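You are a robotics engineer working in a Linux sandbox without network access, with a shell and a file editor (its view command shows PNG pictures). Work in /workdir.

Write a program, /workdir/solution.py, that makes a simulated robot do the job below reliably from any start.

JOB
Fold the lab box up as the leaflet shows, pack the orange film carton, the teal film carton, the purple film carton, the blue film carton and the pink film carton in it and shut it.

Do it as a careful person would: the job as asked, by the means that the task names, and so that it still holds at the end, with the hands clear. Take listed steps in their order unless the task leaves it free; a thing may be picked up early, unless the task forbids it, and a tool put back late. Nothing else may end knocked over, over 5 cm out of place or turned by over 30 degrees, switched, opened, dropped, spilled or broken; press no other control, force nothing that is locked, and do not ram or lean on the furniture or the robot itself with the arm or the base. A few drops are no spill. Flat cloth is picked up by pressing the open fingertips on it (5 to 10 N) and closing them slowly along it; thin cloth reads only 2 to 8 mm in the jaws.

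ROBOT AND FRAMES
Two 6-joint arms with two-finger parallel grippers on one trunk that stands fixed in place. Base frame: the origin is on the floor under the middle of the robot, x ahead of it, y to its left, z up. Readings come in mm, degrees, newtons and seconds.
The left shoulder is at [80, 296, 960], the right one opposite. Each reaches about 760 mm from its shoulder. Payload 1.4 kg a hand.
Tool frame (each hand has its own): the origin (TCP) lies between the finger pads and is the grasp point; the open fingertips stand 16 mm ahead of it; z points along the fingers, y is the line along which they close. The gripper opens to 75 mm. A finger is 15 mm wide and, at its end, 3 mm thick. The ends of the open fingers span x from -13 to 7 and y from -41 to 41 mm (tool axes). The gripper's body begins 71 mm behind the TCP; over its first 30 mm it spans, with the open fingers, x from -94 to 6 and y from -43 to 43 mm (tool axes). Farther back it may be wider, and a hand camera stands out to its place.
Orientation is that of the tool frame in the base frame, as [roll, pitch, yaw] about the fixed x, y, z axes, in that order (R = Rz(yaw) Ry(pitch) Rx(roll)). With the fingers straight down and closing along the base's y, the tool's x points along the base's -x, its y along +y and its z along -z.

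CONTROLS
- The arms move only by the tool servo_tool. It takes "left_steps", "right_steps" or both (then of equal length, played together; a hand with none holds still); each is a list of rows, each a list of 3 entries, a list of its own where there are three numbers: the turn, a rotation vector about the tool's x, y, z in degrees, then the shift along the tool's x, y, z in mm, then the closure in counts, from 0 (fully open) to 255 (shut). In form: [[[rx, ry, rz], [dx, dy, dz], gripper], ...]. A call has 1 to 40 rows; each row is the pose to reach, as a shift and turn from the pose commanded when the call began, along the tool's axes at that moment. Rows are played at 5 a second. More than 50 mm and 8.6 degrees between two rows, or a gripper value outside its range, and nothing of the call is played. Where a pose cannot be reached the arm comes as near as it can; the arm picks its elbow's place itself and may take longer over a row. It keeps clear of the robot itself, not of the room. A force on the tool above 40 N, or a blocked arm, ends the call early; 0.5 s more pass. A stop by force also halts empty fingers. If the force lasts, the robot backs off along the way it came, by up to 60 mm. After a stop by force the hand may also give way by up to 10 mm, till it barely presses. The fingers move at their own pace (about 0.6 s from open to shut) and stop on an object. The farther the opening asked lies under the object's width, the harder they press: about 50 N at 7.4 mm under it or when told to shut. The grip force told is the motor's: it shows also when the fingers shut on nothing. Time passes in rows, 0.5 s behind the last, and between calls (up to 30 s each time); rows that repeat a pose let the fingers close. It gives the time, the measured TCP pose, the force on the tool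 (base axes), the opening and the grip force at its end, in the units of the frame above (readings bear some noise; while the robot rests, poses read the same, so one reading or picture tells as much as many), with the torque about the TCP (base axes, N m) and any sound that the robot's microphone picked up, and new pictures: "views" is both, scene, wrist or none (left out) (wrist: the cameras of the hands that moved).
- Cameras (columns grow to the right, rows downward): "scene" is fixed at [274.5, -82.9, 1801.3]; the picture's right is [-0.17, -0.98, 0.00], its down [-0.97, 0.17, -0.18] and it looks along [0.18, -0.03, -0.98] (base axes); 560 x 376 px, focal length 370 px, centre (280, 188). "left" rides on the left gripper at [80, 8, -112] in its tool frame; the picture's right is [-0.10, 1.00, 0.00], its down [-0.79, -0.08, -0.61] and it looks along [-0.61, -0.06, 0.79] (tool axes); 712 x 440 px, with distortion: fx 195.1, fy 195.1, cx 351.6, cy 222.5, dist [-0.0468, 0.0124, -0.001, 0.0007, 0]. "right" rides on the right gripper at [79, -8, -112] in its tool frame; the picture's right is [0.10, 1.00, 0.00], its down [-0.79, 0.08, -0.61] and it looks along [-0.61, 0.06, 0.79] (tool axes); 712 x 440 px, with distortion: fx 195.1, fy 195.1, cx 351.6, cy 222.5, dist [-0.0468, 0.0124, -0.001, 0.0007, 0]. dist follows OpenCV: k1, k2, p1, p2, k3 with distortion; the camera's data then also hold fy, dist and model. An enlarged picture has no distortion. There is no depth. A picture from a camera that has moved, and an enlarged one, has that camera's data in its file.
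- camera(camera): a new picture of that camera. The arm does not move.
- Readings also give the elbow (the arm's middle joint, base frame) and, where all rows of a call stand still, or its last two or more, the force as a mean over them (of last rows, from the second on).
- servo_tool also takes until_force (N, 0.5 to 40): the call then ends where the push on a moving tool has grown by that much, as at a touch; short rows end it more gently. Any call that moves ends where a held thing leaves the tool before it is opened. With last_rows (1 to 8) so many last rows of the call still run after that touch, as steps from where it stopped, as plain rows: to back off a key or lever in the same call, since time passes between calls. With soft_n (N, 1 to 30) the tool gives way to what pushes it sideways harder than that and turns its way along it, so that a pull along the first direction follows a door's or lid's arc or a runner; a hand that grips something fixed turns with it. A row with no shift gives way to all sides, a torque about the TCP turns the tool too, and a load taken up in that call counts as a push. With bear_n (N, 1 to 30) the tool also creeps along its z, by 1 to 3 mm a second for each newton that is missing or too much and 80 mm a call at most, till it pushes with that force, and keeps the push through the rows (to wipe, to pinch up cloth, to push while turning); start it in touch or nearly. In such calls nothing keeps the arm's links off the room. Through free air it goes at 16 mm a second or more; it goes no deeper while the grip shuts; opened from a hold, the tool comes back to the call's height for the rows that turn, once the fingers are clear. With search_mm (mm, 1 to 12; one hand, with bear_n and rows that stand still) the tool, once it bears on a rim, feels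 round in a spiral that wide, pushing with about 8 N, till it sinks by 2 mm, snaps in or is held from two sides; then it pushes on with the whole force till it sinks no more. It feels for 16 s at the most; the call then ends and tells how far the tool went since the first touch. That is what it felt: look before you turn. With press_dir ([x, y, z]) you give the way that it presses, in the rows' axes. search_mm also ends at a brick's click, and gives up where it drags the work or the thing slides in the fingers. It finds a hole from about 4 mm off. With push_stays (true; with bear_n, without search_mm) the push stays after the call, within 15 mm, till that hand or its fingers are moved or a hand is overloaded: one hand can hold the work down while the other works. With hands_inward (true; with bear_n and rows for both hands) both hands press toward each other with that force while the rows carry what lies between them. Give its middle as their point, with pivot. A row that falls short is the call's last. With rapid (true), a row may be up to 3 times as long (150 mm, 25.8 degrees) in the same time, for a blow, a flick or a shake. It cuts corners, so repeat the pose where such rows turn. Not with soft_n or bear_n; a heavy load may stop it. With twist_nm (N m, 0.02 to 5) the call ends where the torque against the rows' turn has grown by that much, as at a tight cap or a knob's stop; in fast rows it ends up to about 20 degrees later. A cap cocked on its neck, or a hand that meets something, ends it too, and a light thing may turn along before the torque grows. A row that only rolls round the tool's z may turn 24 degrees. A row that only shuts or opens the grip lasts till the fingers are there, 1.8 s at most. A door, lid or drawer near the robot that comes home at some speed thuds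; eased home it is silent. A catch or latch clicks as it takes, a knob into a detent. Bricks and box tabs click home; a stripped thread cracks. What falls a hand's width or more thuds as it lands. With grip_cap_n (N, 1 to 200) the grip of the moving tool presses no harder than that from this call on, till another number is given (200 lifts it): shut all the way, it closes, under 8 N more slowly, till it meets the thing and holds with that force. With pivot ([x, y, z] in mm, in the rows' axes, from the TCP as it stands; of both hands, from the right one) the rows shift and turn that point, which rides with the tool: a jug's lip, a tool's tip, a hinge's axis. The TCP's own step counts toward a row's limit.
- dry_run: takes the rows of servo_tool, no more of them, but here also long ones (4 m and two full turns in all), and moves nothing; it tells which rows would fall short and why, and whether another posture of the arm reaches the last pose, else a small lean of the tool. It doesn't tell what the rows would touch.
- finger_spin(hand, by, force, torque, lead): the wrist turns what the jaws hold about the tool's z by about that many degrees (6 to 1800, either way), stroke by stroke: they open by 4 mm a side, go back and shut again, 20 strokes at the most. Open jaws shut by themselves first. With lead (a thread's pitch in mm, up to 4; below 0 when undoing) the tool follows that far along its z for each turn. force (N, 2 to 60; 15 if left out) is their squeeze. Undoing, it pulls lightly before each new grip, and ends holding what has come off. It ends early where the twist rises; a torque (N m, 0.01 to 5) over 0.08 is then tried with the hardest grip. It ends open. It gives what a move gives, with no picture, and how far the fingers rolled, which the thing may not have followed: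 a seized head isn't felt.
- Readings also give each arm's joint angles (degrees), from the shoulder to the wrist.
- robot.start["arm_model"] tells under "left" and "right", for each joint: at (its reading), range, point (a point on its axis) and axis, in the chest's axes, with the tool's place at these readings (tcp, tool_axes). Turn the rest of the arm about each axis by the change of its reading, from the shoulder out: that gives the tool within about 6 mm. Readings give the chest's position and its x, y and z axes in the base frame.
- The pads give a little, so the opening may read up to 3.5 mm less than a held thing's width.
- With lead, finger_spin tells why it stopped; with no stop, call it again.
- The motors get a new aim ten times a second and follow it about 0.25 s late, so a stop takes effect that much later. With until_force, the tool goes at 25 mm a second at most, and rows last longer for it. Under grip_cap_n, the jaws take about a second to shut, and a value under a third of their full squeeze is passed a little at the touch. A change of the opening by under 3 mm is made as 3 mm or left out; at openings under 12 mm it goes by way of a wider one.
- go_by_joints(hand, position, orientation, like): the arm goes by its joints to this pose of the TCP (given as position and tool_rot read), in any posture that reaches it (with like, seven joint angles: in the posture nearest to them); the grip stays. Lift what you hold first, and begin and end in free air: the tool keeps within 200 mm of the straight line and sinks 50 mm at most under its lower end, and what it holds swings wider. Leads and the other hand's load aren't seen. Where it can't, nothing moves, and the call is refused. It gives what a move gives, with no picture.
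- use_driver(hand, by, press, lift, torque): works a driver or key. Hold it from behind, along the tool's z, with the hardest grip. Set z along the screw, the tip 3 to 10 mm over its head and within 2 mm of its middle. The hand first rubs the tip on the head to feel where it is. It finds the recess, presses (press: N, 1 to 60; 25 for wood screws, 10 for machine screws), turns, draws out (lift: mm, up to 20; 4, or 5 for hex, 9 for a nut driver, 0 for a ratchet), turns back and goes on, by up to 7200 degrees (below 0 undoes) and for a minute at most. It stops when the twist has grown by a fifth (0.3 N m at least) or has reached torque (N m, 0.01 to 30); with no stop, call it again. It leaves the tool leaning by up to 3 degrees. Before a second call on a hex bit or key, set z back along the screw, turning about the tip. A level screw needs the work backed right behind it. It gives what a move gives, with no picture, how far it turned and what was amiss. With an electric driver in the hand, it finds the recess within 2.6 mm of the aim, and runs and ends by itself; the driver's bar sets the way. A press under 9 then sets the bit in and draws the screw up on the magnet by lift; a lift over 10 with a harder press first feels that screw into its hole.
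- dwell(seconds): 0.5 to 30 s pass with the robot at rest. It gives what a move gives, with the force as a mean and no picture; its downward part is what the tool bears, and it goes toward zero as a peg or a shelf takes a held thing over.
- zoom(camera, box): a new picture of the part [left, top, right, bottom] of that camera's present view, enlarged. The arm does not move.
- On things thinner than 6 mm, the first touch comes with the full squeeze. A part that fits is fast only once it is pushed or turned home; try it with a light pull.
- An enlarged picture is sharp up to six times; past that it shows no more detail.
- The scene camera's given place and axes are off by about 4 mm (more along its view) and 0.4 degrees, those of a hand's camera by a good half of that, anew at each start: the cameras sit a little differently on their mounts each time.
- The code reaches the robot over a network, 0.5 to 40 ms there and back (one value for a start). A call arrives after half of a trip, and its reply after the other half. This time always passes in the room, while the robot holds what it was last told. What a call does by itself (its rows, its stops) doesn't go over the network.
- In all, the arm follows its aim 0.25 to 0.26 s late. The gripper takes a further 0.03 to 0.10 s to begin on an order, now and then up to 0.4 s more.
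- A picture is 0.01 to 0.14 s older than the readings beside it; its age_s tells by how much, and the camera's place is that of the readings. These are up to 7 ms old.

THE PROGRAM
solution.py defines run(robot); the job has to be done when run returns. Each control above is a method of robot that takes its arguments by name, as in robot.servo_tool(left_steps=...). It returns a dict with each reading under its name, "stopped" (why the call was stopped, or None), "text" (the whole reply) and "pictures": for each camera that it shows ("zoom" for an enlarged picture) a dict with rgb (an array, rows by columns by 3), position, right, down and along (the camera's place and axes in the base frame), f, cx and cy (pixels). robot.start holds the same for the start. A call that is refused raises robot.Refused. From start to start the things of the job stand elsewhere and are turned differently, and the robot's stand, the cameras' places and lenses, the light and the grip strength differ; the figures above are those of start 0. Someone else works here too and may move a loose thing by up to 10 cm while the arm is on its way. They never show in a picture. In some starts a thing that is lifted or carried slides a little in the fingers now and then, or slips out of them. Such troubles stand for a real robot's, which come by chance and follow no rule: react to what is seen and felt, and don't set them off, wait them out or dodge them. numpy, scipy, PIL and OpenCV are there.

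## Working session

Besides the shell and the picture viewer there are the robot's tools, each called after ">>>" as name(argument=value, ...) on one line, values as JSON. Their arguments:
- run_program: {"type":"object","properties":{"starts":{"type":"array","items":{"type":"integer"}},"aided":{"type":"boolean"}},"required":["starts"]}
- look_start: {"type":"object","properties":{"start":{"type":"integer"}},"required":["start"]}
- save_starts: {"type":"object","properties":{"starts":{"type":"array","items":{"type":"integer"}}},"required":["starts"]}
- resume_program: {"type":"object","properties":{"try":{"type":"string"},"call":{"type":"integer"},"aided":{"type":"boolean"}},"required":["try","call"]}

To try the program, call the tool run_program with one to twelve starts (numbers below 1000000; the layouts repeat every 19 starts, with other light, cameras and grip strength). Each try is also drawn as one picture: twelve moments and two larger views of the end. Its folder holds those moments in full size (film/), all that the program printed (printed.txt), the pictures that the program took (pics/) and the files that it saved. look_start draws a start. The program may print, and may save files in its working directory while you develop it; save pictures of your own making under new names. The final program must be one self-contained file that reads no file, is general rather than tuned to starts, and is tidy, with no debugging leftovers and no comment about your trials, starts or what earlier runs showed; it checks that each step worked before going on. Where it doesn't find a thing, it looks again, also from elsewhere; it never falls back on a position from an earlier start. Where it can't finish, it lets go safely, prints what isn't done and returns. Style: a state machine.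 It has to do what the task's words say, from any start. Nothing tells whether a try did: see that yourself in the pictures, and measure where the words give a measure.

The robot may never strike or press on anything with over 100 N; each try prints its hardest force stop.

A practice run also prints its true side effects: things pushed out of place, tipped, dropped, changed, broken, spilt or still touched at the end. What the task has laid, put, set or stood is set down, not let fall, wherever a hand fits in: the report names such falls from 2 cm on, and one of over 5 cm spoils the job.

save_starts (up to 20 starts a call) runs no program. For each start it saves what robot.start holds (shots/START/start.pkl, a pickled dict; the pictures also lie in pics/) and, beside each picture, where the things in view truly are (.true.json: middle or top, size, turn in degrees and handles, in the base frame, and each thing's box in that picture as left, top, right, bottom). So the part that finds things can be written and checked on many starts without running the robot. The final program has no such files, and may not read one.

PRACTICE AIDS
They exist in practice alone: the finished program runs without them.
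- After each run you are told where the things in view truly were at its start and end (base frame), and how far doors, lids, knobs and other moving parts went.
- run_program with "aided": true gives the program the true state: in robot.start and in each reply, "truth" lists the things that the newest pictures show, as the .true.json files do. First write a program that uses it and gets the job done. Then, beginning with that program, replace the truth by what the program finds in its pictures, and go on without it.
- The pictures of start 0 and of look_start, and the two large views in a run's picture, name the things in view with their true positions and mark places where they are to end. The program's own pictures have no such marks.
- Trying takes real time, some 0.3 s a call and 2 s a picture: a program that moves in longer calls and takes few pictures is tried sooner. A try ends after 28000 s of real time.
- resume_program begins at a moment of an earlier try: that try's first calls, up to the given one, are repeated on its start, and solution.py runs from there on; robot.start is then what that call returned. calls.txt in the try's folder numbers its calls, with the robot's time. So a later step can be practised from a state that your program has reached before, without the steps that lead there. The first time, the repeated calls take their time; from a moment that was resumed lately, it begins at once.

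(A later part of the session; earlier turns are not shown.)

```bash
cd /workdir && cat src/k_fold.py
```

```text
# ---------------------------------------------------------------- folding

OVER_LID = 190   # a height at which the hands pass over the raised lid
LIFTED = 30      # the angle from which a fingertip fits under a panel


class PanelGrip:
    """A hand that straddles a flat panel: the inner fingertip by its crease, the outer one at its edge.
    The frame stands on the table under the crease, with x towards the edge. A lean is towards -x."""

    PRESS = 25

    def __init__(self, rig, hand, frame, length, yaw):
        self.rig, self.hand, self.frame, self.length, self.yaw = rig, hand, frame, length, yaw
        self.arm, self.x = rig.arms[hand], -8.0

    def aim(self, lean, opening, press=0, up=0, width=None):
        at = (0, np.sign(self.yaw) * ((width or opening) / 2 + 1.5), TIP[2])
        return Aim(self.frame, (self.x, 0, CARD + up), rot("y", -lean) @ rot("z", self.yaw),
                   opening, at, (0, 0, -press))

    def move(self, *aims, **options):
        self.rig.move(self.hand, *aims, **options)

    def stroke(self, angle):
        """Pinch the panel, which rests at `angle`, and roll over the inner tip: the outer one lifts the edge."""
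        span, lean = self.length * np.cos(np.radians(angle + 6)), -3 if angle < 5 else -1.5
        wide, opening = span + 16, span + 1
        self.rig.travel(self.hand, self.aim(-3, wide, up=self.length))
        self.move(self.aim(-3, wide, up=8), self.aim(-3, wide, 4, up=-2), self.aim(-3, wide, 10),
                  self.aim(lean, wide, self.PRESS), pace=7)
        self.x = -6.0
        try:
            self.rig.persist(self.hand, [self.aim(lean, opening + gap, self.PRESS) for gap in (10.5, 7, 3.5, 0, 0)])
            if self.arm.grip < (9 if angle < 7 else 20):
                opening -= 3.2
                self.rig.persist(self.hand, [self.aim(lean + 1, opening, self.PRESS)] * 2)
            for lean, seconds in ((15, 3), (24, 7)) if angle < 7 else ((22, 3), (35, 8)):
                self.move(self.aim(lean, opening, self.PRESS, width=span), pace=2.4)
                self.rig.wait(seconds)
            self.move(self.aim(lean, opening + 5, 6))
        except Trouble:
            lean = np.degrees(np.arcsin((inverse(self.frame) @ self.arm.pose)[0, 2]))
        self.move(self.aim(lean, span + 12), self.aim(lean, wide, up=12), self.aim(0, wide, up=12))


def about(angle, below, above):
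    return angle - below, angle + above


class Folder:
    """The moves that fold the box. Places are in the box's frame."""

    # For each hand: where it looks from, as place, lean and yaw.
    VIEWS = {"left": {"tray": ((0, 100, 90), 15, -90), "near side": ((-50, 70, 85), 20, -15),
                      "far side": ((75, 90, 85), 15, -95),
                      "front": ((40, 150, 80), 30, 0), "inner": ((40, 160, 80), 30, 0), "lid": ((0, 20, 110), 25, -40),
                      "flap": ((-35, 138, 60), 50, 0)},
             "right": {"tray": ((0, -100, 90), 15, -90), "near side": ((-50, -70, 85), 20, -15),
                       "far side": ((60, -90, 85), 15, -95),
                       "near wing": ((-45, -240, 80), 25, -15), "far wing": ((65, -230, 85), 20, -95),
                       "flap": ((30, -290, 70), 35, 0)}}
    # For each panel that is lifted off the table: its length, the place along the crease and the hand's yaw.
    FLAT = {"side": (47.7, 0, -90), "wing": (39.1, -212, 90), "flap": (39.1, -10, 0), "inner": (45.2, -12, 0)}
    # For each panel that is laid over: the place along the crease, the hand's lean, yaw and pitch, and its last push.
    LAYING = {"far side": (-15, 20, 65, 0, 13), "near side": (-33, 24, -90, -2, 9), "flap": (-10, 20, 0, 0, 4),
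              "near wing": (-212, 20, 62, 0, 6), "far wing": (-212, 20, 50, 0, 6)}

    def __init__(self, rig, sight):
        self.rig, self.sight, self.lid_bent = rig, sight, False

    def angle(self, name):
        return self.sight.angles[name]

    def aim(self, hand, place, lean=0, yaw=0, opening=0, at=TIP, force=(0, 0, 0), pitch=0):
        return Aim(self.sight.box, place, tilt(hand, lean, yaw, pitch), opening, at, force)

    def crease(self, name, along):
        _, point, axis, _ = PANELS[name]
        outward = np.degrees(np.arctan2(axis[0], -axis[1]))
        return self.sight.box @ pose(rot("z", outward), (*(point + along * np.abs(axis)), 0)), outward

    def inspect(self, hand, view, loose=None, moved=3.0):
        """Look at the box; if that fails, again from farther off."""
        place, lean, yaw = self.VIEWS[hand][view]
        for up, turn in ((0, 0), (40, 25), (90, 0)):
            self.rig.travel(hand, self.aim(hand, np.add(place, (0, 0, up)), lean, yaw + turn))
            if self.sight.look(hand, loose, moved):
                return
        raise Trouble("the box is not to be seen")

    def hold(self, hand, place, lean, yaw, force=20):
        """Pin the box to the table with shut fingers."""
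        def above(up, press=0):
            return self.aim(hand, np.add(place, (0, 0, up)), lean, yaw, force=(0, 0, -press))

        self.rig.travel(hand, above(70))
        self.sight.look(hand)
        self.rig.move(hand, above(70), above(12), pace=15)
        self.rig.move(hand, above(-2, 4), above(0, force), above(0, force), pace=6)

    def slide(self, x, y, tolerance=7):
        """Slide the blank over the table under two fingertips. Returns False if it no longer lay where it had been."""
        rig, goal, along = self.rig, on_table(x, y), {"left": 95, "right": -115}

        def finger(hand, s, up=0, press=0, pull=0):
            spot = (np.clip(330 - apply(start, (0, along[hand], 0))[0], 10, 75), along[hand], 1 + up)
            way = unit(apply(goal, spot) - apply(start, spot) + 1e-6)
            return Aim(np.eye(4), apply(blend(start, goal, s), spot) + 3 * s * way, tilt(hand, 20, -70), 0,
                       force=pull * way - (0, 0, press))

        for _ in range(10):
            start = self.sight.box
            if np.abs((start - goal)[:2, 3]).max() < tolerance and abs(yaw_of(start)) < tolerance / 1.6:
                return True
            for hand in sorted(HANDS, key=lambda hand: abs(rig.arms[hand].pose[1, 3] - start[1, 3])):
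                rig.travel(hand, finger(hand, 0, 60))
            self.sight.look("left")
            if np.linalg.norm((self.sight.box - start)[:2, 3]) > 15:
                return False
            rig.move_together({hand: [finger(hand, 0, 12), finger(hand, 0, 0, 6),
                                      *[finger(hand, s, 0, 7, 4) for s in (0, 0.25, 0.5, 0.75, 1, 1)],
                                      finger(hand, 1, 0, 6), finger(hand, 1, 30)] for hand in HANDS}, pace=6)
            self.sight.state[PLACE] = x, y, 0
            rig.rest("right")
            self.inspect("left", "front", moved=25)
        raise Trouble("the blank does not slide")

    def carry(self, x, y):
        """Move the tray by its front wall."""
        def grip(frame, z, opening):
            return Aim(frame, (0, 73, z), np.eye(3), opening)

        goal = on_table(x, y)
        self.rig.rest("right")
        for _ in range(4):
            self.inspect("left", "front", moved=6)
            box = self.sight.box
            if np.linalg.norm((box - goal)[:2, 3]) < 9 and abs(yaw_of(box)) < 3:
                return
            self.rig.travel("left", grip(box, 70, 35))
            self.rig.move("left", grip(box, 15, 35), *[grip(box, 15, 0)] * 7, pace=12, grip_cap_n=18)
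            self.rig.move("left", grip(box, 17, 0), grip(goal, 17, 0), grip(goal, 15, 0), pace=8)
            self.sight.state[PLACE] = x, y, 0
            self.rig.set_jaws("left", 35, grip_cap_n=200)
        raise Trouble("the tray could not be moved")

    def lift(self, hand, name, least=LIFTED):
        """Work a flat panel up, stroke by stroke, till a fingertip fits under it."""
        length, along, yaw = self.FLAT[name.split()[-1]]
        for _ in range(8):
            if self.angle(name) > least:
                return
            frame, outward = self.crease(name, along)
            PanelGrip(self.rig, hand, frame, length, wrap(yaw - outward)).stroke(max(self.angle(name), 0))
            self.inspect(hand, name, {name: (0, self.angle(name) + 30)})
        raise Trouble(f"the {name} does not come up")

    def lay_over(self, name, top):
        """Get the right hand under a lifted panel and lay it over to `top` degrees for a while."""
        length, (along, *posture, press) = self.FLAT[name.split()[-1]][0], self.LAYING[name]
        frame, outward = self.crease(name, along)
        turn = rot("z", -outward) @ tilt("right", *posture)

        def low(x, z, push=0):
            return Aim(frame, (x, 0, z), turn, 0, force=(-push, 0, 0))

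        def on(angle, push=0, up=0):
            place = rot("y", -angle) @ (length - 10, 0, -1.5) + (4 * np.sin(np.radians(angle)), 0, 1.5 + up)
            return Aim(frame, place, turn, 0, force=rot("y", -angle) @ (0, 0, push))

        edge = length * np.cos(np.radians(min(self.angle(name), 80)))
        self.rig.travel("right", low(edge + 20, 60))
        way_in = [low(edge + 20, 8), low(edge + 6, 8, 2), low(length * 0.55, 16, 4)]
        if self.angle(name) > 60:   # the finger meets an upright panel nearer its edge, with more leverage
            way_in, press = [on(50)], press / 2
        way_over = [on(angle, np.interp(angle, (110, 140), (3, press))) for angle in np.linspace(80, top, 14)]
        try:
            self.rig.move("right", *way_in, *way_over, pace=5)
            self.rig.wait(12)
            self.rig.move("right", on(top - 10), on(top * 0.75), on(top * 0.6, up=3), on(top * 0.45, up=3),
                          on(top * 0.3, up=15), pace=8)
        finally:
            self.inspect("right", name,
                         {name: (self.angle(name) - 10, 115), **{ear: (-45, 4) for ear in carried_by(name)[1:]}})

    def set_crease(self, name, least, top, bend):
        """A crease keeps about two thirds of its fold: bend(name, top) ever farther till it rests at `least`."""
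        for _ in range(4):
            before = self.angle(name)
            if before >= least:
                return
            bend(name, top)
            if self.angle(name) > least - 30:
                top += np.clip((least + 3 - self.angle(name)) / 0.65, 5, 18)
            if least - 6 < self.angle(name) < before + 1:
                return
        if self.angle(name) < least - 6:
            raise Trouble(f"the {name} springs back to {self.angle(name):.0f} degrees")

    def swing_ear(self, name, top):
        """Push an ear round to `top` degrees for a while."""
        side, hand = PANELS[name][0], "left" if "front" in name else "right"
        spot = np.sign(PANELS[name][3][0]) * (110, EAR_Y + 38)

        def on(angle, push=0, up=0):
            ear = panel_poses({side: self.angle(side), name: angle})[name]
            return self.aim(hand, apply(ear, (*spot, 0)) + (0, 0, up), 15, 65, 0, TIP_EDGE, ear[:3, 2] * push)

        first = self.angle(name) - 45
        self.rig.travel(hand, on(first, up=45))
        try:
            self.rig.move(hand, *[on(angle, max(angle, 0) / 60 * (angle > first))
                                  for angle in np.linspace(first, top, 14)], pace=12)
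            self.rig.wait(9)
            self.rig.move(hand, *[on(angle) for angle in np.linspace(top, 40, 8)], pace=15)
        finally:
            self.inspect(hand, "tray", {side: about(self.angle(side), 24, 12), name: (first + 35, 116)})

    def nudge_side(self, name, top):
        """Push a side that has sagged outward a little past upright."""
        def at(x, z=36):
            return self.aim("left", (np.sign(PANELS[name][1][0]) * x, 30, z), 25, 70)

        pushed = at(SIDE_X + 3 - 36 * np.tan(np.radians(min(top, 120) - 90)))
        self.rig.travel("left", at(115, 70))
        self.rig.move("left", at(115), pushed, pushed, at(105), pace=7)
        self.inspect("left", "tray", {name: (60, 105)})

    def roll_front(self):
        """Raise the front wall, fold its inner half over the ears and clasp the two lightly.
        The hand ends tipped aside, which leaves room for the other one."""
        def rolling(y, z, lean, opening, inward, down):
            return self.aim("left", (-55, y, z), lean, 0, opening, (0, -opening / 2, 16), (0, -inward, -down),
                            pitch=np.interp(lean, (0, 28), (24, 5)))

        from_flat = [(192, 2, 45, 0, 0, 1), (165, 2, 45, 0, 1, 1), (146, 35, 45, 0, 1, -1), (124, 66, 35, 0, 2, -1),
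                     (84, 80, 28, 42, 2, 0), (58, 71, 28, 42, 2, 4)]
        z = 54 + 46 * np.sin(np.radians(self.angle("front")))   # at which the lower finger passes under the rim
        sprung_back = [(108, z, 55, 74, 0, 0), (66, z, 55, 74, 1, 0), (38, 93, 50, 74, 2, 0), (44, 76, 36, 54, 2, 2)]
        way = np.array((from_flat if self.angle("front") < 20 else sprung_back) + [
            (47, 54, 24, 42, 0, 8), (46, 36, 12, 40, -1, 8), (50, 24, 0, 32, -2, 6), (58, 24, 0, 22, 0, 4)], float)
        self.rig.travel("left", rolling(*way[0] + (0, 28, 0, 0, 0, -way[0, 5])))
        self.sight.expect({"front": 45, "rim": 30, "inner": 72}, 10)
        for a, b in zip(way, way[1:]):
            count = int(max(np.linalg.norm((b - a)[:2]) / 6, abs(b - a)[3] / 4, 1))
            self.rig.persist("left", [rolling(*point) for point in np.linspace(a, b, count + 1)])
        self.rig.persist("left", [rolling(71, 27, 0, 0, 0, 0)] * 7, grip_cap_n=14)

    def press_tabs(self, clicks):
        """Press on the rim with the right hand till the tabs are heard, which makes more than so many clicks.
        The left one squeezes the wall, which brings the tabs over their slots, and lets go, so that they can sink."""
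        def over(y, z, lean=56, down=0):
            return Aim(self.sight.box, (50, y, z), rot("z", 13) @ tilt("right", lean, 20),
                       0, (-8, -3.5, 16), (0, 0, -down))

        def clasp(opening, cap):
            self.rig.persist("left", [Aim.of(clasping, opening)] * 8, grip_cap_n=cap)

        clasping = self.rig.arms["left"].aim.pose
        self.rig.persist("right", [Aim.of(self.rig.arms["right"].aim.pose, 0),
                                   self.aim("right", (10, -65, 70), 36, -70),
                                   over(-30, 90, 45), over(20, 85)], pace=15)
        self.sight.expect({"front": 90, "rim": 45, "inner": 130, "far front ear": 90, "near front ear": 90})
        self.sight.look("right")
        self.sight.expect({"front": 45, "rim": 30, "inner": 72}, 10)
        for y, lean in ((84, 63), (88, 65), (78, 65), (92, 65), (82, 66)):
            self.rig.persist("right", [over(y, 75), over(y, 62), over(y, 53, down=2), *[over(y, 53, lean, 24)] * 5],
                             pace=6)
            for _ in range(3):
                clasp(14, 200)
                if self.rig.clicks > clicks:
                    break
                clasp(0, 22)
            self.rig.persist("right", [over(y, 53), over(y, 80)], pace=6)
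            if self.rig.clicks > clicks:
                break
        self.rig.persist("right", [over(-30, 100, 45), self.aim("right", (10, -65, 70), 36, -70)], pace=15)
        self.rig.persist("right", [self.aim("right", (-4, -50, z), 33, -90, force=(0, 0, -press))
                                   for z, press in ((60, 0), (1, 0), (3, 15))], pace=8)
        self.rig.persist("left", [Aim.of(self.rig.arms["left"].pose, 50)] * 8, grip_cap_n=200)

    def bend_back_wall(self, name, top):
        """Pinch the near wing, lift the lid by it and stand the back wall up for a while."""
        def wing(back, lid, opening, up=0, push=0):
            frame = self.sight.box @ panel_poses({"back": back, "lid": lid - back})["lid"]
            x = -76 - 25 * np.cos(np.radians(self.angle("near wing"))) * (up > 0)
            return Aim(frame, (x, -185, 15 + up), tilt("right", 48, -90), opening,
                       force=rot("x", lid - back) @ (0, 0, push))

        back, lid = self.angle(name), self.angle(name) + self.angle("lid")
        self.hold("left", (35, 15, CARD), 38, -45, 28)
        self.rig.travel("right", wing(back, lid, 40, up=55))
        self.rig.move("right", wing(back, lid, 40, up=15), wing(back, lid, 40), *[wing(back, lid, 0)] * 5, pace=10)
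        if not 1 < self.rig.arms["right"].opening < 8:
            raise Trouble("the wing was missed")
        self.rig.move("right", *[wing(back, angle, 0) for angle in np.linspace(lid, 60, 7)], pace=8)
        self.rig.move("right", *[wing(angle, 60, 0, push=5) for angle in np.linspace(back, min(top, 100), 7)[1:]],
                      pace=5)
        self.rig.wait(10)
        self.rig.move("right", wing(70, 60, 0), wing(45, 60, 0), pace=6)
        self.rig.rest("left")
        self.rig.move("right", *[wing(45, 60, 24)] * 3, wing(45, 60, 24, up=40), pace=10)
        self.rig.move("right", Aim.of(shift(-35, 0, 0) @ self.rig.arms["right"].aim.pose, 24),
                      self.aim("right", (-110, -230, 160), 10, -60))
        self.rig.rest("right", OVER_LID)
        self.sight.expect({"lid": 0}, 1)
        self.inspect("left", "lid", {name: (0, 70)})

    def on_lid(self, back, lid, lean, opening, push=0, pull=0, off=0):
        """The right hand with its upper fingertip on the lid; the lower one backs the back wall up."""
        panel = panel_poses({"back": back, "lid": lid})["lid"]
        return self.aim("right", apply(panel, (0, -184.3, -1 - off)), lean, 0, opening, (0, opening / 2 + 1.5, 16),
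                        panel[:3, :3] @ (0, -pull, push))

    def see_lid(self, **ranges):
        """The lid's angle, as it would be on an upright back wall."""
        self.sight.expect({"back": 88})
        if not self.sight.look("left", ranges):
            raise Trouble("the lid is not to be seen")
        return self.angle("back") + self.angle("lid") - 90

    def swing_lid(self):
        """Swing the lid up and over. Returns the push that keeps it ajar. Once its crease has been bent,
        the back wall has to be pushed up first, or the wings jam on the ears."""
        def behind(y, z, lean, opening, push):
            return self.aim("right", (0, y, z), lean, 0, opening, (0, -opening / 2, 16), (0, push, 0))

        self.rig.travel("right", self.aim("right", (0, -310, 100), 50), OVER_LID)
        if self.lid_bent:
            posture, push, first = behind, 1.5, behind(-160, 25, 55, 0, 0)
            way = np.array([(-135, 22, 55, 0, 0), (-100, 30, 55, 0, 2), (-79, 40, 52, 0, 3), (-79, 39, 50, 74, 2)])
        else:
            posture, push, first = self.on_lid, 5, self.on_lid(self.angle("back"), 0, 55, 0, off=15)
            way = np.array([(55, 8, 55, 0, 0, 0), (80, 18, 50, 40, 1, 0), (90, 30, 45, 74, 2, 1),
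                            (90, 45, 42, 74, 4, 2)])
        self.rig.move("right", self.aim("right", (0, -275, 55), 55), first, pace=15)
        self.rig.move("right", *[posture(*point) for a, b in zip(way, way[1:]) for point in np.linspace(a, b, 9)],
                      self.on_lid(90, 60, 39, 74, push, 1), pace=4)
        self.lid_bent = True
        return push

    def bring_lid_over(self):
        """Leave the lid ajar under the right hand. Returns the lid angle at which that hand aims."""
        if self.lid_bent:
            self.sight.expect({"back": 45, "lid": 45, "flap": 60}, 10)
        self.hold("left", (0, 68, 49), 45, 0, 18)
        aimed, push = 60, self.swing_lid()
        self.rig.move("left", self.aim("left", (0, 68, 49), 45), self.aim("left", (0, 72, 62), 45),
                      self.aim("left", (0, 115, 75), 35), pace=10)
        self.rig.travel("left", self.aim("left", *self.VIEWS["left"]["flap"]), 60)
        for _ in range(3):
            missing = 66 - self.see_lid(lid=(30, 85), flap=(55, 75))
            if missing > 22:
                raise Trouble("the lid is stuck")
            if missing < 4:
                break
            aimed += min(0.8 * missing, 8)
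            self.rig.move("right", self.on_lid(90, aimed, 39, 74, push, 1), pace=4)
        return aimed

    def tuck_flap(self, aimed):
        """Bend the flap in with a fingertip and lower the lid till the flap is behind the front wall.
        Returns False if the flap is seen outside it."""
        def tip(y, z):
            return self.aim("left", (0, y, z), 25, 0, 50, (0, 25, 16))

        def on_flap(lid, flap, push=0):
            panel = panel_poses({"back": 90, "lid": lid, "flap": flap})["flap"]
            return self.aim("left", apply(panel, (0, -290, -2)), 25, 0, 50, (0, 25, 16), panel[:3, 2] * push)

        self.rig.move("right", self.on_lid(90, aimed, 39, 74), pace=4)
        lid = self.see_lid(lid=(45, 96), flap=(55, 95))
        if lid > 73:
            return True
        self.rig.move("left", tip(150, 95), tip(120, 125))
        self.rig.move("left", on_flap(lid, 20), on_flap(lid, 45), on_flap(lid, 70), on_flap(lid, 90, 2),
                      on_flap(lid, 115, 4), pace=3)
        for goal in (80, 82, 84, 86):
            self.rig.move_together({"left": [on_flap(goal, 115, 4)],
                                    "right": [self.on_lid(90, aimed + goal - lid, 38, 74, 4, 1)]}, pace=3)
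            if self.see_lid(lid=(66, 90), flap=(100, 120)) > 76:
                break
        self.rig.move("left", tip(66, 58), tip(100, 80), self.aim("left", *self.VIEWS["left"]["flap"]), pace=6)
        return self.see_lid(lid=(60, 96), flap=(40, 100)) > 75 and self.angle("flap") > 74

    def press_lid(self):
        self.rig.move("right", self.on_lid(90, 90, 28, 74, 7), pace=3)
        self.rig.wait(10)
        self.rig.move("right", self.on_lid(90, 90, 28, 74), self.on_lid(90, 90, 20, 74, off=10),
                      self.on_lid(90, 90, 20, 74, off=80), pace=5)

    def unhook_flap(self):
        """Run a fingertip up the front wall. If the flap hangs over it, the lid then springs open."""
        self.rig.travel("left", self.aim("left", (0, 125, 40), 55))
        self.rig.move("left", *[self.aim("left", (0, y, z), 55) for y, z in ((115, 18), (81, 18), (78, 64), (110, 80))],
                      pace=5)
```

```bash
cd /workdir && cat src/z_job.py src/f_motion.py
```

```text
# ---------------------------------------------------------------- the job, as a state machine

BLANK_AT, TRAY_AT, LID_AT, FAR_WING_AT, PACK_AT = (346, 45), (390, 40), (364, 100), (325, 100), (345, 20)
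# Where the box and the hands come lower than a carton's top while the box is folded, as x and y ranges.
WORK_AREAS = (((150, 510), (-265, 230)), ((150, 530), (-110, 130)), ((150, 565), (-80, 60)),
              ((230, 420), (230, 360)), ((150, 300), (-380, 0)))
# The left hand's places and turns for close views of the blank.
CLOSE_VIEWS = (((390, 70, 830), (0, -75)), ((350, 170, 850), (40, 0)),
               ((340, 110, 860), (15, 60)), ((330, 110, 880), (0, -20, 30)))
OPEN_BOX = {"floor": 0, "back": 35, "lid": 0, "flap": 60}   # the creases that are not square while it is packed


class Job:
    """Each state does one step, checks it and names the next state. After trouble it is entered anew."""

    def __init__(self, robot):
        self.rig = Rig(robot)
        self.sight = Sight(self.rig)
        self.folder, self.packer = Folder(self.rig, self.sight), Packer(self.rig, self.sight)

    def run(self, state="survey"):
        troubles, reason = 0, "it took too many steps"
        for _ in range(90):
            try:
                state, troubles = getattr(self, state)(), 0
            except Trouble as trouble:
                troubles, reason = troubles + 1, trouble
                self.withdraw()
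            if state == "done":
                print("The box is folded, packed and shut.")
                return
            if troubles == 4:
                break
        self.withdraw()
        print(f"Not done: '{state.replace('_', ' ')}' and all that follows it, because {reason}.")

    def withdraw(self):
        """Put down what is held, let go of the box and take both hands away."""
        with suppress(Trouble):
            self.packer.unload()
        for hand in sorted(HANDS, key=lambda hand: -self.rig.arms[hand].aim.force[2]):
            arm = self.rig.arms[hand]
            for _ in range(3):
                with suppress(Trouble):
                    self.rig.move(hand, *[Aim.of(arm.pose, arm.opening + 14 * (arm.grip > 3 and arm.opening > 1))] * 4,
                                  grip_cap_n=200)
                    self.rig.rest(hand, self.packer.clear_height())
                    break

    def survey(self):
        """Find the blank and the cartons, and learn each arm's errors from views of the blank."""
        rig, sight, views = self.rig, self.sight, []
        for hand in HANDS:
            rig.jump(hand, pose(DOWN, (300, 300 * SIDE[hand], 980)))
        for hand in HANDS:
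            overview, *others = self.packer.survey_aims(hand)
            for aim in (overview, *others):
                rig.travel(hand, aim)
                if sight.look(hand, moved=0, turned_by=180):
                    views.append(sight.last)
                    break
            else:
                raise Trouble("the blank is not to be seen")
            self.measure_mount(hand)
            closer = [Aim(np.eye(4), np.multiply(place, (1, SIDE[hand], 1)), tilt(hand, *turn), WIDEST)
                      for place, turn in CLOSE_VIEWS]
            for aim in closer + others:
                rig.travel(hand, aim)
                if sight.look(hand, moved=0):
                    views.append(sight.last)
            rig.rest(hand)
        views = [(view, sight.redone(view, state)) for view, state in views]
        self.packer.search([(view.picture, view.camera(state)) for view, state in views])
        self.packer.table = TableMap(views, panel_corners(sight.state),
                                     [corners_of(*item) for item in self.packer.cartons.items()])
        return "clear_space"

    def measure_mount(self, hand):
        """Find the camera's place on the hand from its view of the fingertips over the card."""
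        arm, found = self.rig.arms[hand], []
        for along in ((90, 60, 20) if hand == "left" else (-190, -150, -60)):
            x, y, _ = apply(self.sight.box, (20, along, 0))
            T = Aim(np.eye(4), (max(x - 45, 290), y, TABLE + 65), np.eye(3), WIDEST).pose
            self.rig.travel(hand, Aim.of(arm.raised(T, 0), WIDEST), 60)
            picture = Picture(self.rig.call("zoom", camera=hand, box=[275, 155, 430, 250])["pictures"]["zoom"])
            mount = mount_from_fingertips(picture, arm.mount, WIDEST)
            if mount is not None and np.linalg.norm(mount - arm.mount) < 10:
                found.append(mount)
        if found:
            arm.mount = np.median(found, axis=0)

    def spot(self, place, hand):
        """A place for the box, shifted for a hand that works close to the robot's body and is not where it reads."""
        return place[0] + 0.7 * self.sight.state[OFFSET[hand]][6], place[1]

    def blank_on_its_way(self):
        steps = np.repeat([self.sight.state], 8, axis=0)
        steps[:, PLACE] = np.linspace(self.sight.state[PLACE], (*BLANK_AT, 0), 8)
        return footprint([np.vstack(panel_corners(state)) for state in steps])

    def clear_space(self):
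        """Move the cartons that lie where the box is to be folded, and those that it would put out of reach.
        A carton for which its hand finds no room is laid in the middle, for the other hand."""
        packer, open_box = self.packer, self.sight.state.copy()
        open_box[PLACE], open_box[ANGLES] = (*PACK_AT, 0), [OPEN_BOX.get(name, 90) for name in PANELS]
        barred = footprint([list(product(*area)) for area in WORK_AREAS]) | widened(self.blank_on_its_way(), 10)
        middle = footprint([list(product((300, 450), (-80, 80)))])
        packer.search()
        in_the_way = [name for name, T in packer.cartons.items() if (footprint([corners_of(name, T)]) & barred).any()]
        awkward = [name for name, T in packer.cartons.items() if not packer.handy(name, open_box)(T)]
        aside = widened(barred, 8)
        if (any(packer.move(name, cells, open_box) for cells in (aside, ~middle) for name in in_the_way)
                or any(packer.move(name, aside, open_box) for name in awkward)
                or any(packer.drag(name) for name in awkward + in_the_way)):
            return "clear_space"
        if in_the_way:
            packer.lost.update(in_the_way)
            raise Trouble("there is no room to fold the box")
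        return "place_blank"

    def place_blank(self):
        return "fold_sides" if self.folder.slide(*BLANK_AT) else "clear_space"

    def fold_sides(self):
        """Each side in turn is slid to where the hands get at it, worked up off the table and creased."""
        folder = self.folder
        for name, place, pinned in (("far side", BLANK_AT, (-8, 50, CARD)),
                                    ("near side", self.spot(TRAY_AT, "left"), (25, 58, CARD))):
            flat = folder.angle(name) <= LIFTED
            if folder.angle(name) > 78:
                continue
            if folder.slide(*place, tolerance=7 if flat else 12):
                self.rig.rest("right")
                if flat:
                    folder.lift("left", name)
                else:
                    folder.hold("left", pinned, 36, -90, 25)
                    folder.set_crease(name, 81, 156, folder.lay_over)
            return "fold_sides"
        return "fold_ears" if folder.slide(*self.spot(TRAY_AT, "left"), tolerance=10) else "fold_sides"

    def fold_ears(self):
        folder = self.folder
        for hand, holder, end in (("right", "left", "back"), ("left", "right", "front")):
            self.rig.rest(hand)
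            folder.hold(holder, (-4, 50 * SIDE[holder], CARD), 33, -90)
            for name, top in ((f"far {end} ear", 130), (f"near {end} ear", 138)):
                folder.set_crease(name, 78, top, folder.swing_ear)
        for name in ("far side", "near side"):
            folder.set_crease(name, 82, 106, folder.nudge_side)
        return "roll_front_wall"

    def roll_front_wall(self):
        folder, loose = self.folder, {"front": (10, 96)}
        if not self.rig.arms["right"].aim.force.any():
            folder.hold("right", (-4, -50, CARD), 33, -90)
        folder.inspect("left", "front", loose if folder.angle("front") > 20 else None)
        folder.lift("left", "inner", 11)
        clicks = self.rig.clicks
        folder.roll_front()
        folder.press_tabs(clicks)
        if self.rig.clicks > clicks:
            self.sight.expect({"rim": 88, "inner": 92})
        folder.inspect("left", "front", loose)
        if folder.angle("front") < 82:
            raise Trouble("the tabs do not hold")
        self.sight.expect({"front": 90, "rim": 88, "inner": 92, "far side": 90, "near side": 90,
                           "far front ear": 90, "near front ear": 90}, 1)
        return "square_back_ears"

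    def square_back_ears(self):
        """The sides are firm now. The back wall can rise only if the ears are out of its way."""
        folder, ears = self.folder, ("far back ear", "near back ear")
        self.rig.rest("left")
        self.rig.rest("right")
        folder.hold("left", (0, 68, 49), 45, 0, 18)
        folder.inspect("right", "tray", {name: about(folder.angle(name), 20, 20) for name in ears})
        for name, top in zip(ears, (133, 142)):
            folder.set_crease(name, 86, top, folder.swing_ear)
        return "crease_lid"

    def crease_lid(self):
        """Crease the flap and the wings while the lid still lies on the table."""
        folder = self.folder
        for place, panels in ((LID_AT, [("flap", 58, 112), ("near wing", 86, 149)]),
                              (FAR_WING_AT, [("far wing", 86, 149)])):
            if all(folder.angle(name) > least - 6 for name, least, *_ in panels):
                continue
            folder.carry(*self.spot(place, "right"))
            self.rig.rest("left")
            folder.inspect("right", "flap")
            for name, *_ in panels:
                folder.lift("right", name)
            self.rig.rest("right")
            folder.hold("left", (0, -150, CARD), 35, -20)
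            for panel in panels:
                folder.set_crease(*panel, folder.lay_over)
        return "raise_back_wall"

    def raise_back_wall(self):
        self.folder.carry(*PACK_AT)
        self.folder.inspect("right", "near wing")
        self.rig.rest("right")
        self.folder.set_crease("back", 25, 90, self.folder.bend_back_wall)
        return "pack"

    def pack(self):
        """Pack one carton, the long ones first; or else lay it, or a neighbour, where it can be packed from."""
        packer = self.packer
        packer.search()
        left = [name for name in CARTONS if name not in packer.packed]
        if not left:
            return "shut"
        due = [name for name in left if CARTONS[name][0] == CARTONS[left[0]][0]]
        near = [name for name in left
                if any(distance(packer.cartons[name], packer.cartons[other]) < 130 for other in due)]
        barred = widened(footprint(panel_corners(self.sight.state)), 30)
        if (any(packer.pack(name) for name in due) or any(packer.drag(name) for name in due)
                or any(packer.move(name, barred, self.sight.state) for name in sorted(near, key=packer.handled.count))):
            return "pack"
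        packer.lost.update(left)
        raise Trouble("a carton is out of reach")

    def shut(self):
        self.rig.rest("right", OVER_LID)
        aimed = self.folder.bring_lid_over()
        if not any(self.folder.tuck_flap(aimed) for _ in range(3)):
            raise Trouble("the flap does not go in")
        self.folder.press_lid()
        return "check_lid"

    def check_lid(self):
        folder = self.folder
        self.rig.rest("right", OVER_LID)
        self.rig.travel("left", folder.aim("left", *folder.VIEWS["left"]["flap"]))
        self.sight.expect({"flap": 55})
        lid = folder.see_lid(back=(34, 88), lid=(35, 98))
        if lid > 72:
            lid = folder.see_lid(lid=(70, 98), flap=(45, 85))
        self.rig.rest("left")
        if lid > 88.5:
            return "done"
        if lid < 72:
            return "shut"
        self.rig.travel("right", folder.on_lid(90, 90, 20, 74, off=60), OVER_LID)
        folder.press_lid()
        folder.unhook_flap()
        raise Trouble("the lid does not stay shut")


def run(robot):
    Job(robot).run()


# ---------------------------------------------------------------- moving the soft arms

STIFFNESS = np.array([80, 80, 80, 10, 10, 10.0])          # N m per radian
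STICTION = np.array([0.42, 1.05, 0.78, 0.6, 0.62, 0.6])   # degrees by which a joint trails its command
SAG = np.array([0, 0.17, 0.11, 0.03, 0, 0])
TIP, TIP_EDGE = (0, 0, 16), (7, 0, 16)   # on the tool: the middle of the fingers' ends, and their edge by the camera
WIDEST = 75


class Trouble(Exception):
    """A step did not go as it should."""


def tilt(hand, lean=0.0, yaw=0.0, pitch=0.0):
    """A turn from straight down, mirrored for the right hand. A lean points the fingers towards
    the other hand's side, a pitch points them ahead."""
    return rot("y", -pitch) @ rot("x", -lean * SIDE[hand]) @ rot("z", yaw * SIDE[hand])


class Aim:
    """Where a hand is to be: its point `at` on `place` of a frame, turned from straight down by `turn`,
    with the fingers at `opening` and that point pushing with `force`."""

    def __init__(self, frame, place, turn, opening, at=TIP, force=(0, 0, 0)):
        rotation = frame[:3, :3] @ turn @ DOWN
        self.at, self.opening = np.array(at, float), opening
        self.pose = pose(rotation, apply(frame, place) - rotation @ self.at)
        self.force = frame[:3, :3] @ np.array(force, float)

    @staticmethod
    def of(T, opening, at=TIP, force=(0, 0, 0)):
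        return Aim(np.eye(4), apply(T, at), T[:3, :3] @ DOWN, opening, at, force)

    def rows_from(self, start, pace):
        way = np.linalg.norm(apply(self.pose, self.at) - apply(start.pose, self.at))
        turn = np.linalg.norm(turn_of(start.pose[:3, :3].T @ self.pose[:3, :3]))
        push = np.abs(self.force - start.force) / (1.5, 1.5, 6)
        return int(np.ceil(max(1, way / pace, turn / min(pace / 2, 8), *push) - 0.01))

    def part_from(self, start, s):
        pivot = shift(*self.at)
        T = blend(start.pose @ pivot, self.pose @ pivot, s) @ inverse(pivot)
        return Aim.of(T, self.opening, (1 - s) * start.at + s * self.at, (1 - s) * start.force + s * self.force)


class Arm:
    def __init__(self, hand, reply):
        self.hand = hand
        self.error = NO_ERROR
        self.heading = np.zeros(6)   # the way each joint last went
        self.read(reply)
        self.forget_command()
        self.mount = inverse(self.reading) @ Picture(reply["pictures"][hand]).place

    def read(self, reply):
        def get(name):
            return reply[f"{self.hand}_{name}"]
        self.reading = pose(Rotation.from_euler("xyz", get("tool_rot"), degrees=True).as_matrix(), get("position"))
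        self.joints = np.delete(get("joint angles"), 2)
        self.joints = self.joints + droop(self.hand, self.joints)
        self.opening, self.grip, self.force = get("opening"), get("grip_force"), np.array(get("contact_force"))

    @property
    def pose(self):
        return forward(self.hand, self.joints, self.error)

    def reaches(self, T, margin=3):
        return joints_for(self.hand, T, self.error)[1] > margin

    def raised(self, T, height):
        """A pose lifted till the fingertips are that high over the table, and drawn in till the arm reaches it."""
        T = shift(0, 0, max(TABLE + height - apply(T, TIP)[2], 0)) @ T
        inward = unit((arm_base(self.hand) - T[:3, 3]) * (1, 1, 0))
        poses = (shift(*(inward * way)) @ T for way in range(0, 200, 4))
        return next((U for U in poses if self.reaches(U, 2)), T)

    def forget_command(self):
        self.command, self.aim = self.reading, Aim.of(self.pose, self.opening)

    def commands(self, aims):
        """The poses to command so that friction, sag and load leave the hand at these aims."""
        last = self.joints
        for aim in aims:
            q = joints_for(self.hand, aim.pose, self.error)[0]
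            self.heading = np.clip(self.heading + (q - last) / 0.03, -1, 1)
            T, points, axes = chain(self.hand, q)
            torque = np.cross(axes, apply(T, aim.at) - points) @ aim.force / 1000
            lead = STICTION * self.heading - SAG - droop(self.hand, q) + np.degrees(torque / STIFFNESS)
            last = q
            yield forward(self.hand, np.clip(q + lead, JOINT_RANGE[:, 0] + 1.5, JOINT_RANGE[:, 1] - 1.5))


class Rig:
    """The robot's controls, in terms of aims."""

    def __init__(self, robot):
        self.robot, self.clicks = robot, 0
        self.arms = {hand: Arm(hand, robot.start) for hand in HANDS}

    def call(self, control, **arguments):
        try:
            reply = getattr(self.robot, control)(**arguments)
        except self.robot.Refused as refusal:
            raise Trouble(f"{control} was refused: {refusal}")
        if "left_position" in reply:
            self.clicks += sum(line.count("click") for line in reply["text"].splitlines() if line.startswith("heard"))
            for arm in self.arms.values():
                arm.read(reply)
        return reply

    def jump(self, hand, T):
        """Go through free air by the joints. This also sets the commanded pose, which drifts, anew."""
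        angles = Rotation.from_matrix(T[:3, :3]).as_euler("xyz", degrees=True)
        reply = self.call("go_by_joints", hand=hand, position=T[:3, 3].tolist(), orientation=angles.tolist())
        self.arms[hand].forget_command()
        if reply["stopped"]:
            raise Trouble(reply["stopped"])
        self.arms[hand].command = T

    def travel(self, hand, aim, height=90):
        """Rise to a height over the table, swing across and come down on an aim in free air."""
        arm = self.arms[hand]
        start, end = (arm.raised(a.pose, height) for a in (arm.aim, aim))
        first, last = (joints_for(hand, T, arm.error)[0] for T in (start, end))
        count = int(np.linalg.norm(last - first) / 6) + 2
        swing = [forward(hand, q, arm.error) for q in np.linspace(first, last, count)]
        if arm.aim.force.any():
            self.move(hand, Aim.of(arm.aim.pose, arm.aim.opening))
        self.move(hand, Aim.of(start, arm.aim.opening), *[Aim.of(T, aim.opening) for T in swing[1:]], aim, pace=30)
        self.jump(hand, arm.command)
        arm.aim = aim

    def rest(self, hand, height=90):
        aim = Aim(np.eye(4), (320, 300 * SIDE[hand], TABLE + 190), np.eye(3), 40)
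        if not np.allclose(aim.pose, self.arms[hand].aim.pose, atol=0.5):
            self.travel(hand, aim, height)

    def set_jaws(self, hand, opening, rows=4, **options):
        aim = self.arms[hand].aim
        self.move(hand, *[Aim.of(aim.pose, opening, aim.at, aim.force)] * rows, **options)

    def move(self, hand, *aims, pace=25, **options):
        self.move_together({hand: aims}, pace, **options)

    def persist(self, hand, aims, pace=4, **options):
        """A panel that snaps away from a finger stops both arms; then both take their work up again."""
        other = other_hand(hand)
        paths, again = {hand: aims}, {hand: aims[-1:] * 4, other: [self.arms[other].aim] * 4}
        for tries_left in range(5, -1, -1):
            try:
                return self.move_together(paths, pace, **options)
            except Trouble as trouble:
                if not tries_left or paths is again and "left the tool" not in str(trouble):
                    raise
                paths, pace = again, 4

    def move_together(self, paths, pace=25, **options):
        """Lead hands through equally many aims, by at most `pace` mm a row."""
        dense, last = {hand: [] for hand in paths}, {hand: self.arms[hand].aim for hand in paths}
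        for aims in zip(*paths.values()):
            count = max(aim.rows_from(last[hand], pace) for hand, aim in zip(paths, aims))
            for hand, aim in zip(paths, aims):
                dense[hand] += [aim.part_from(last[hand], (k + 1) / count) for k in range(count)]
                last[hand] = aim
        poses = {hand: [self.arms[hand].command, *self.arms[hand].commands(dense[hand])] for hand in paths}
        rows = []
        for k, aims in enumerate(zip(*dense.values())):
            steps = [inverse(p[k]) @ p[k + 1] for p in poses.values()]
            count = 1 + int(max(max(np.linalg.norm(D[:3, 3]) / 48, np.linalg.norm(turn_of(D[:3, :3])) / 8.4)
                                for D in steps))
            rows += [{hand: (blend(poses[hand][k], poses[hand][k + 1], (i + 1) / count), aim)
                      for hand, aim in zip(paths, aims)} for i in range(count)]
        for first in range(0, len(rows), 40):
            self.play(rows[first:first + 40], options)

    def play(self, rows, options):
        steps = {}
        for hand in rows[0]:
            origin = inverse(self.arms[hand].command)
            steps[hand + "_steps"] = [
                [turn_of((origin @ T)[:3, :3]).tolist(), (origin @ T)[:3, 3].tolist(),
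                 int(np.clip(round(255 * (1 - aim.opening / WIDEST)), 0, 255))]
                for T, aim in (row[hand] for row in rows)]
        reply = self.call("servo_tool", **steps, **options)
        for hand, (T, aim) in rows[-1].items():
            self.arms[hand].command, self.arms[hand].aim = T, aim
        if reply["stopped"]:
            for arm in self.arms.values():
                arm.forget_command()
            raise Trouble(reply["stopped"])
        for hand, (T, aim) in rows[-1].items():
            if f"{hand} hand out of reach" in reply["text"]:
                self.arms[hand].forget_command()
                if distance(self.arms[hand].pose, aim.pose) > 20:
                    raise Trouble("a pose was out of reach")

    def wait(self, seconds):
        self.call("dwell", seconds=seconds)

    def picture(self, camera):
        return Picture(self.call("camera", camera=camera)["pictures"][camera])
```

```bash
cd /workdir && awk '/roll_front_wall 388/,0' runs/136_start235/log.txt | cut -c1-260 | head -120
```

```text
# roll_front_wall 388 t=825
  look 404 l  1.00 157  inner 8/8
  TEXT 412 stopped in row 11 (left hand): the force on the tool passed its limit at 40 N (the readings are from after the stop); CPM roll_front_wall>lift>stroke
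  look 416 l  1.00 162  inner 20/19
  look 430 r NO 0.32 53 [26 96  5] front 90/29 FFE 90/82
  TEXT 439 stopped in row 11 (right hand): the force on the tool passed its limit at 48 N (the readings are from after the stop); CPM roll_front_wall>press_tabs>persist
  TIGHT 440 {'low': -10} roll_front_wall>press_tabs>persist
  TEXT 448 stopped in row 11 (right hand): the force on the tool passed its limit at 84 N (the readings are from after the stop); CPM roll_front_wall>press_tabs>persist
  TIGHT 449 {'low': -10} roll_front_wall>press_tabs>persist
  TEXT 465 stopped in row 11 (right hand): the force on the tool passed its limit at 51 N (the readings are from after the stop); CPM roll_front_wall>press_tabs>persist
  TIGHT 466 {'low': -9} roll_front_wall>press_tabs>persist
  look 479 l NO 0.25 136 [ 30 140 -12] front 70/0 FFE 90/84
  look 482 l  0.84 83 [ 1 90  5] front 55/0 FFE 90/84
TROUBLE 482 the tabs do not hold roll_front_wall
  look 491 r  0.75 85 [ -1 -34   0] front 56/10 FFE 90/83 NFE 90/84
  look 496 l  0.61 70 [-20 -71  -7] front 41/12 FFE 90/51 NFE 90/84
  TIGHT 500 {'gap': -11} roll_front_wall>roll_front>persist
  TIGHT 501 {'gap': -14} roll_front_wall>roll_front>persist
  TIGHT 502 {'gap': -16} roll_front_wall>roll_front>persist
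  TIGHT 503 {'gap': -14, 'joint': -16} roll_front_wall>roll_front>persist
  TIGHT 504 {'gap': -19, 'body': -15, 'joint': -65} roll_front_wall>roll_front>persist
  TEXT 504 left hand out of reach: row 7 (row 7: the arm would meet the robot's body; short by 4.0 mm and 3.0 degrees) roll_front_wall>roll_front>persist
  TIGHT 505 {'gap': -18, 'body': -12, 'joint': -65} roll_front_wall>roll_front>persist
  TEXT 505 left hand out of reach: row 1 (row 1: the arm would meet the robot's body; short by 9.0 mm and 1.0 degrees) roll_front_wall>roll_front>persist
TROUBLE 505 a pose was out of reach roll_front_wall>roll_front>persist
  TIGHT 506 {'gap': -8, 'joint': -6} withdraw
  TEXT 506 left hand out of reach: row 1 (row 1: the arm would meet the robot's body; short by 10.0 mm and 1.0 degrees) withdraw
  TIGHT 507 {'joint': -2} withdraw>rest>travel
  TEXT 510 heard: thud, thud withdraw>rest>travel
  look 514 r NO 0.07 127 [ -28 -214   23]
  look 519 l NO 0.44 86 [-109 -271   29] front 36/?
  look 522 l NO 0.12 117 [ -29 -224   35] front 58/?
  TIGHT 523 {'joint': -24} roll_front_wall>inspect>travel
  look 525 l NO 0.24 142 [ -54 -230  -67] front 88/?
TROUBLE 525 the box is not to be seen roll_front_wall>inspect
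  TIGHT 526 {'joint': -5} withdraw
  look 534 r NO 0.07 120 [ -28 -214   23]
  look 539 l NO 0.37 175 [ -26 -215   23] front 86/?
  look 542 l NO 0.07 122 [ -22 -235   42] front 54/?
  TIGHT 543 {'joint': -24} roll_front_wall>inspect>travel
  look 545 l NO 0.29 113 [ -54 -230  -67] front 91/?
TROUBLE 545 the box is not to be seen roll_front_wall>inspect
  TIGHT 546 {'joint': -10} withdraw
TROUBLE 551 None 
END 558 t=1189 front 13 inner 32 FFE 36 NFE 84 FS 70 NS 86 FBE 80 NBE 84
```

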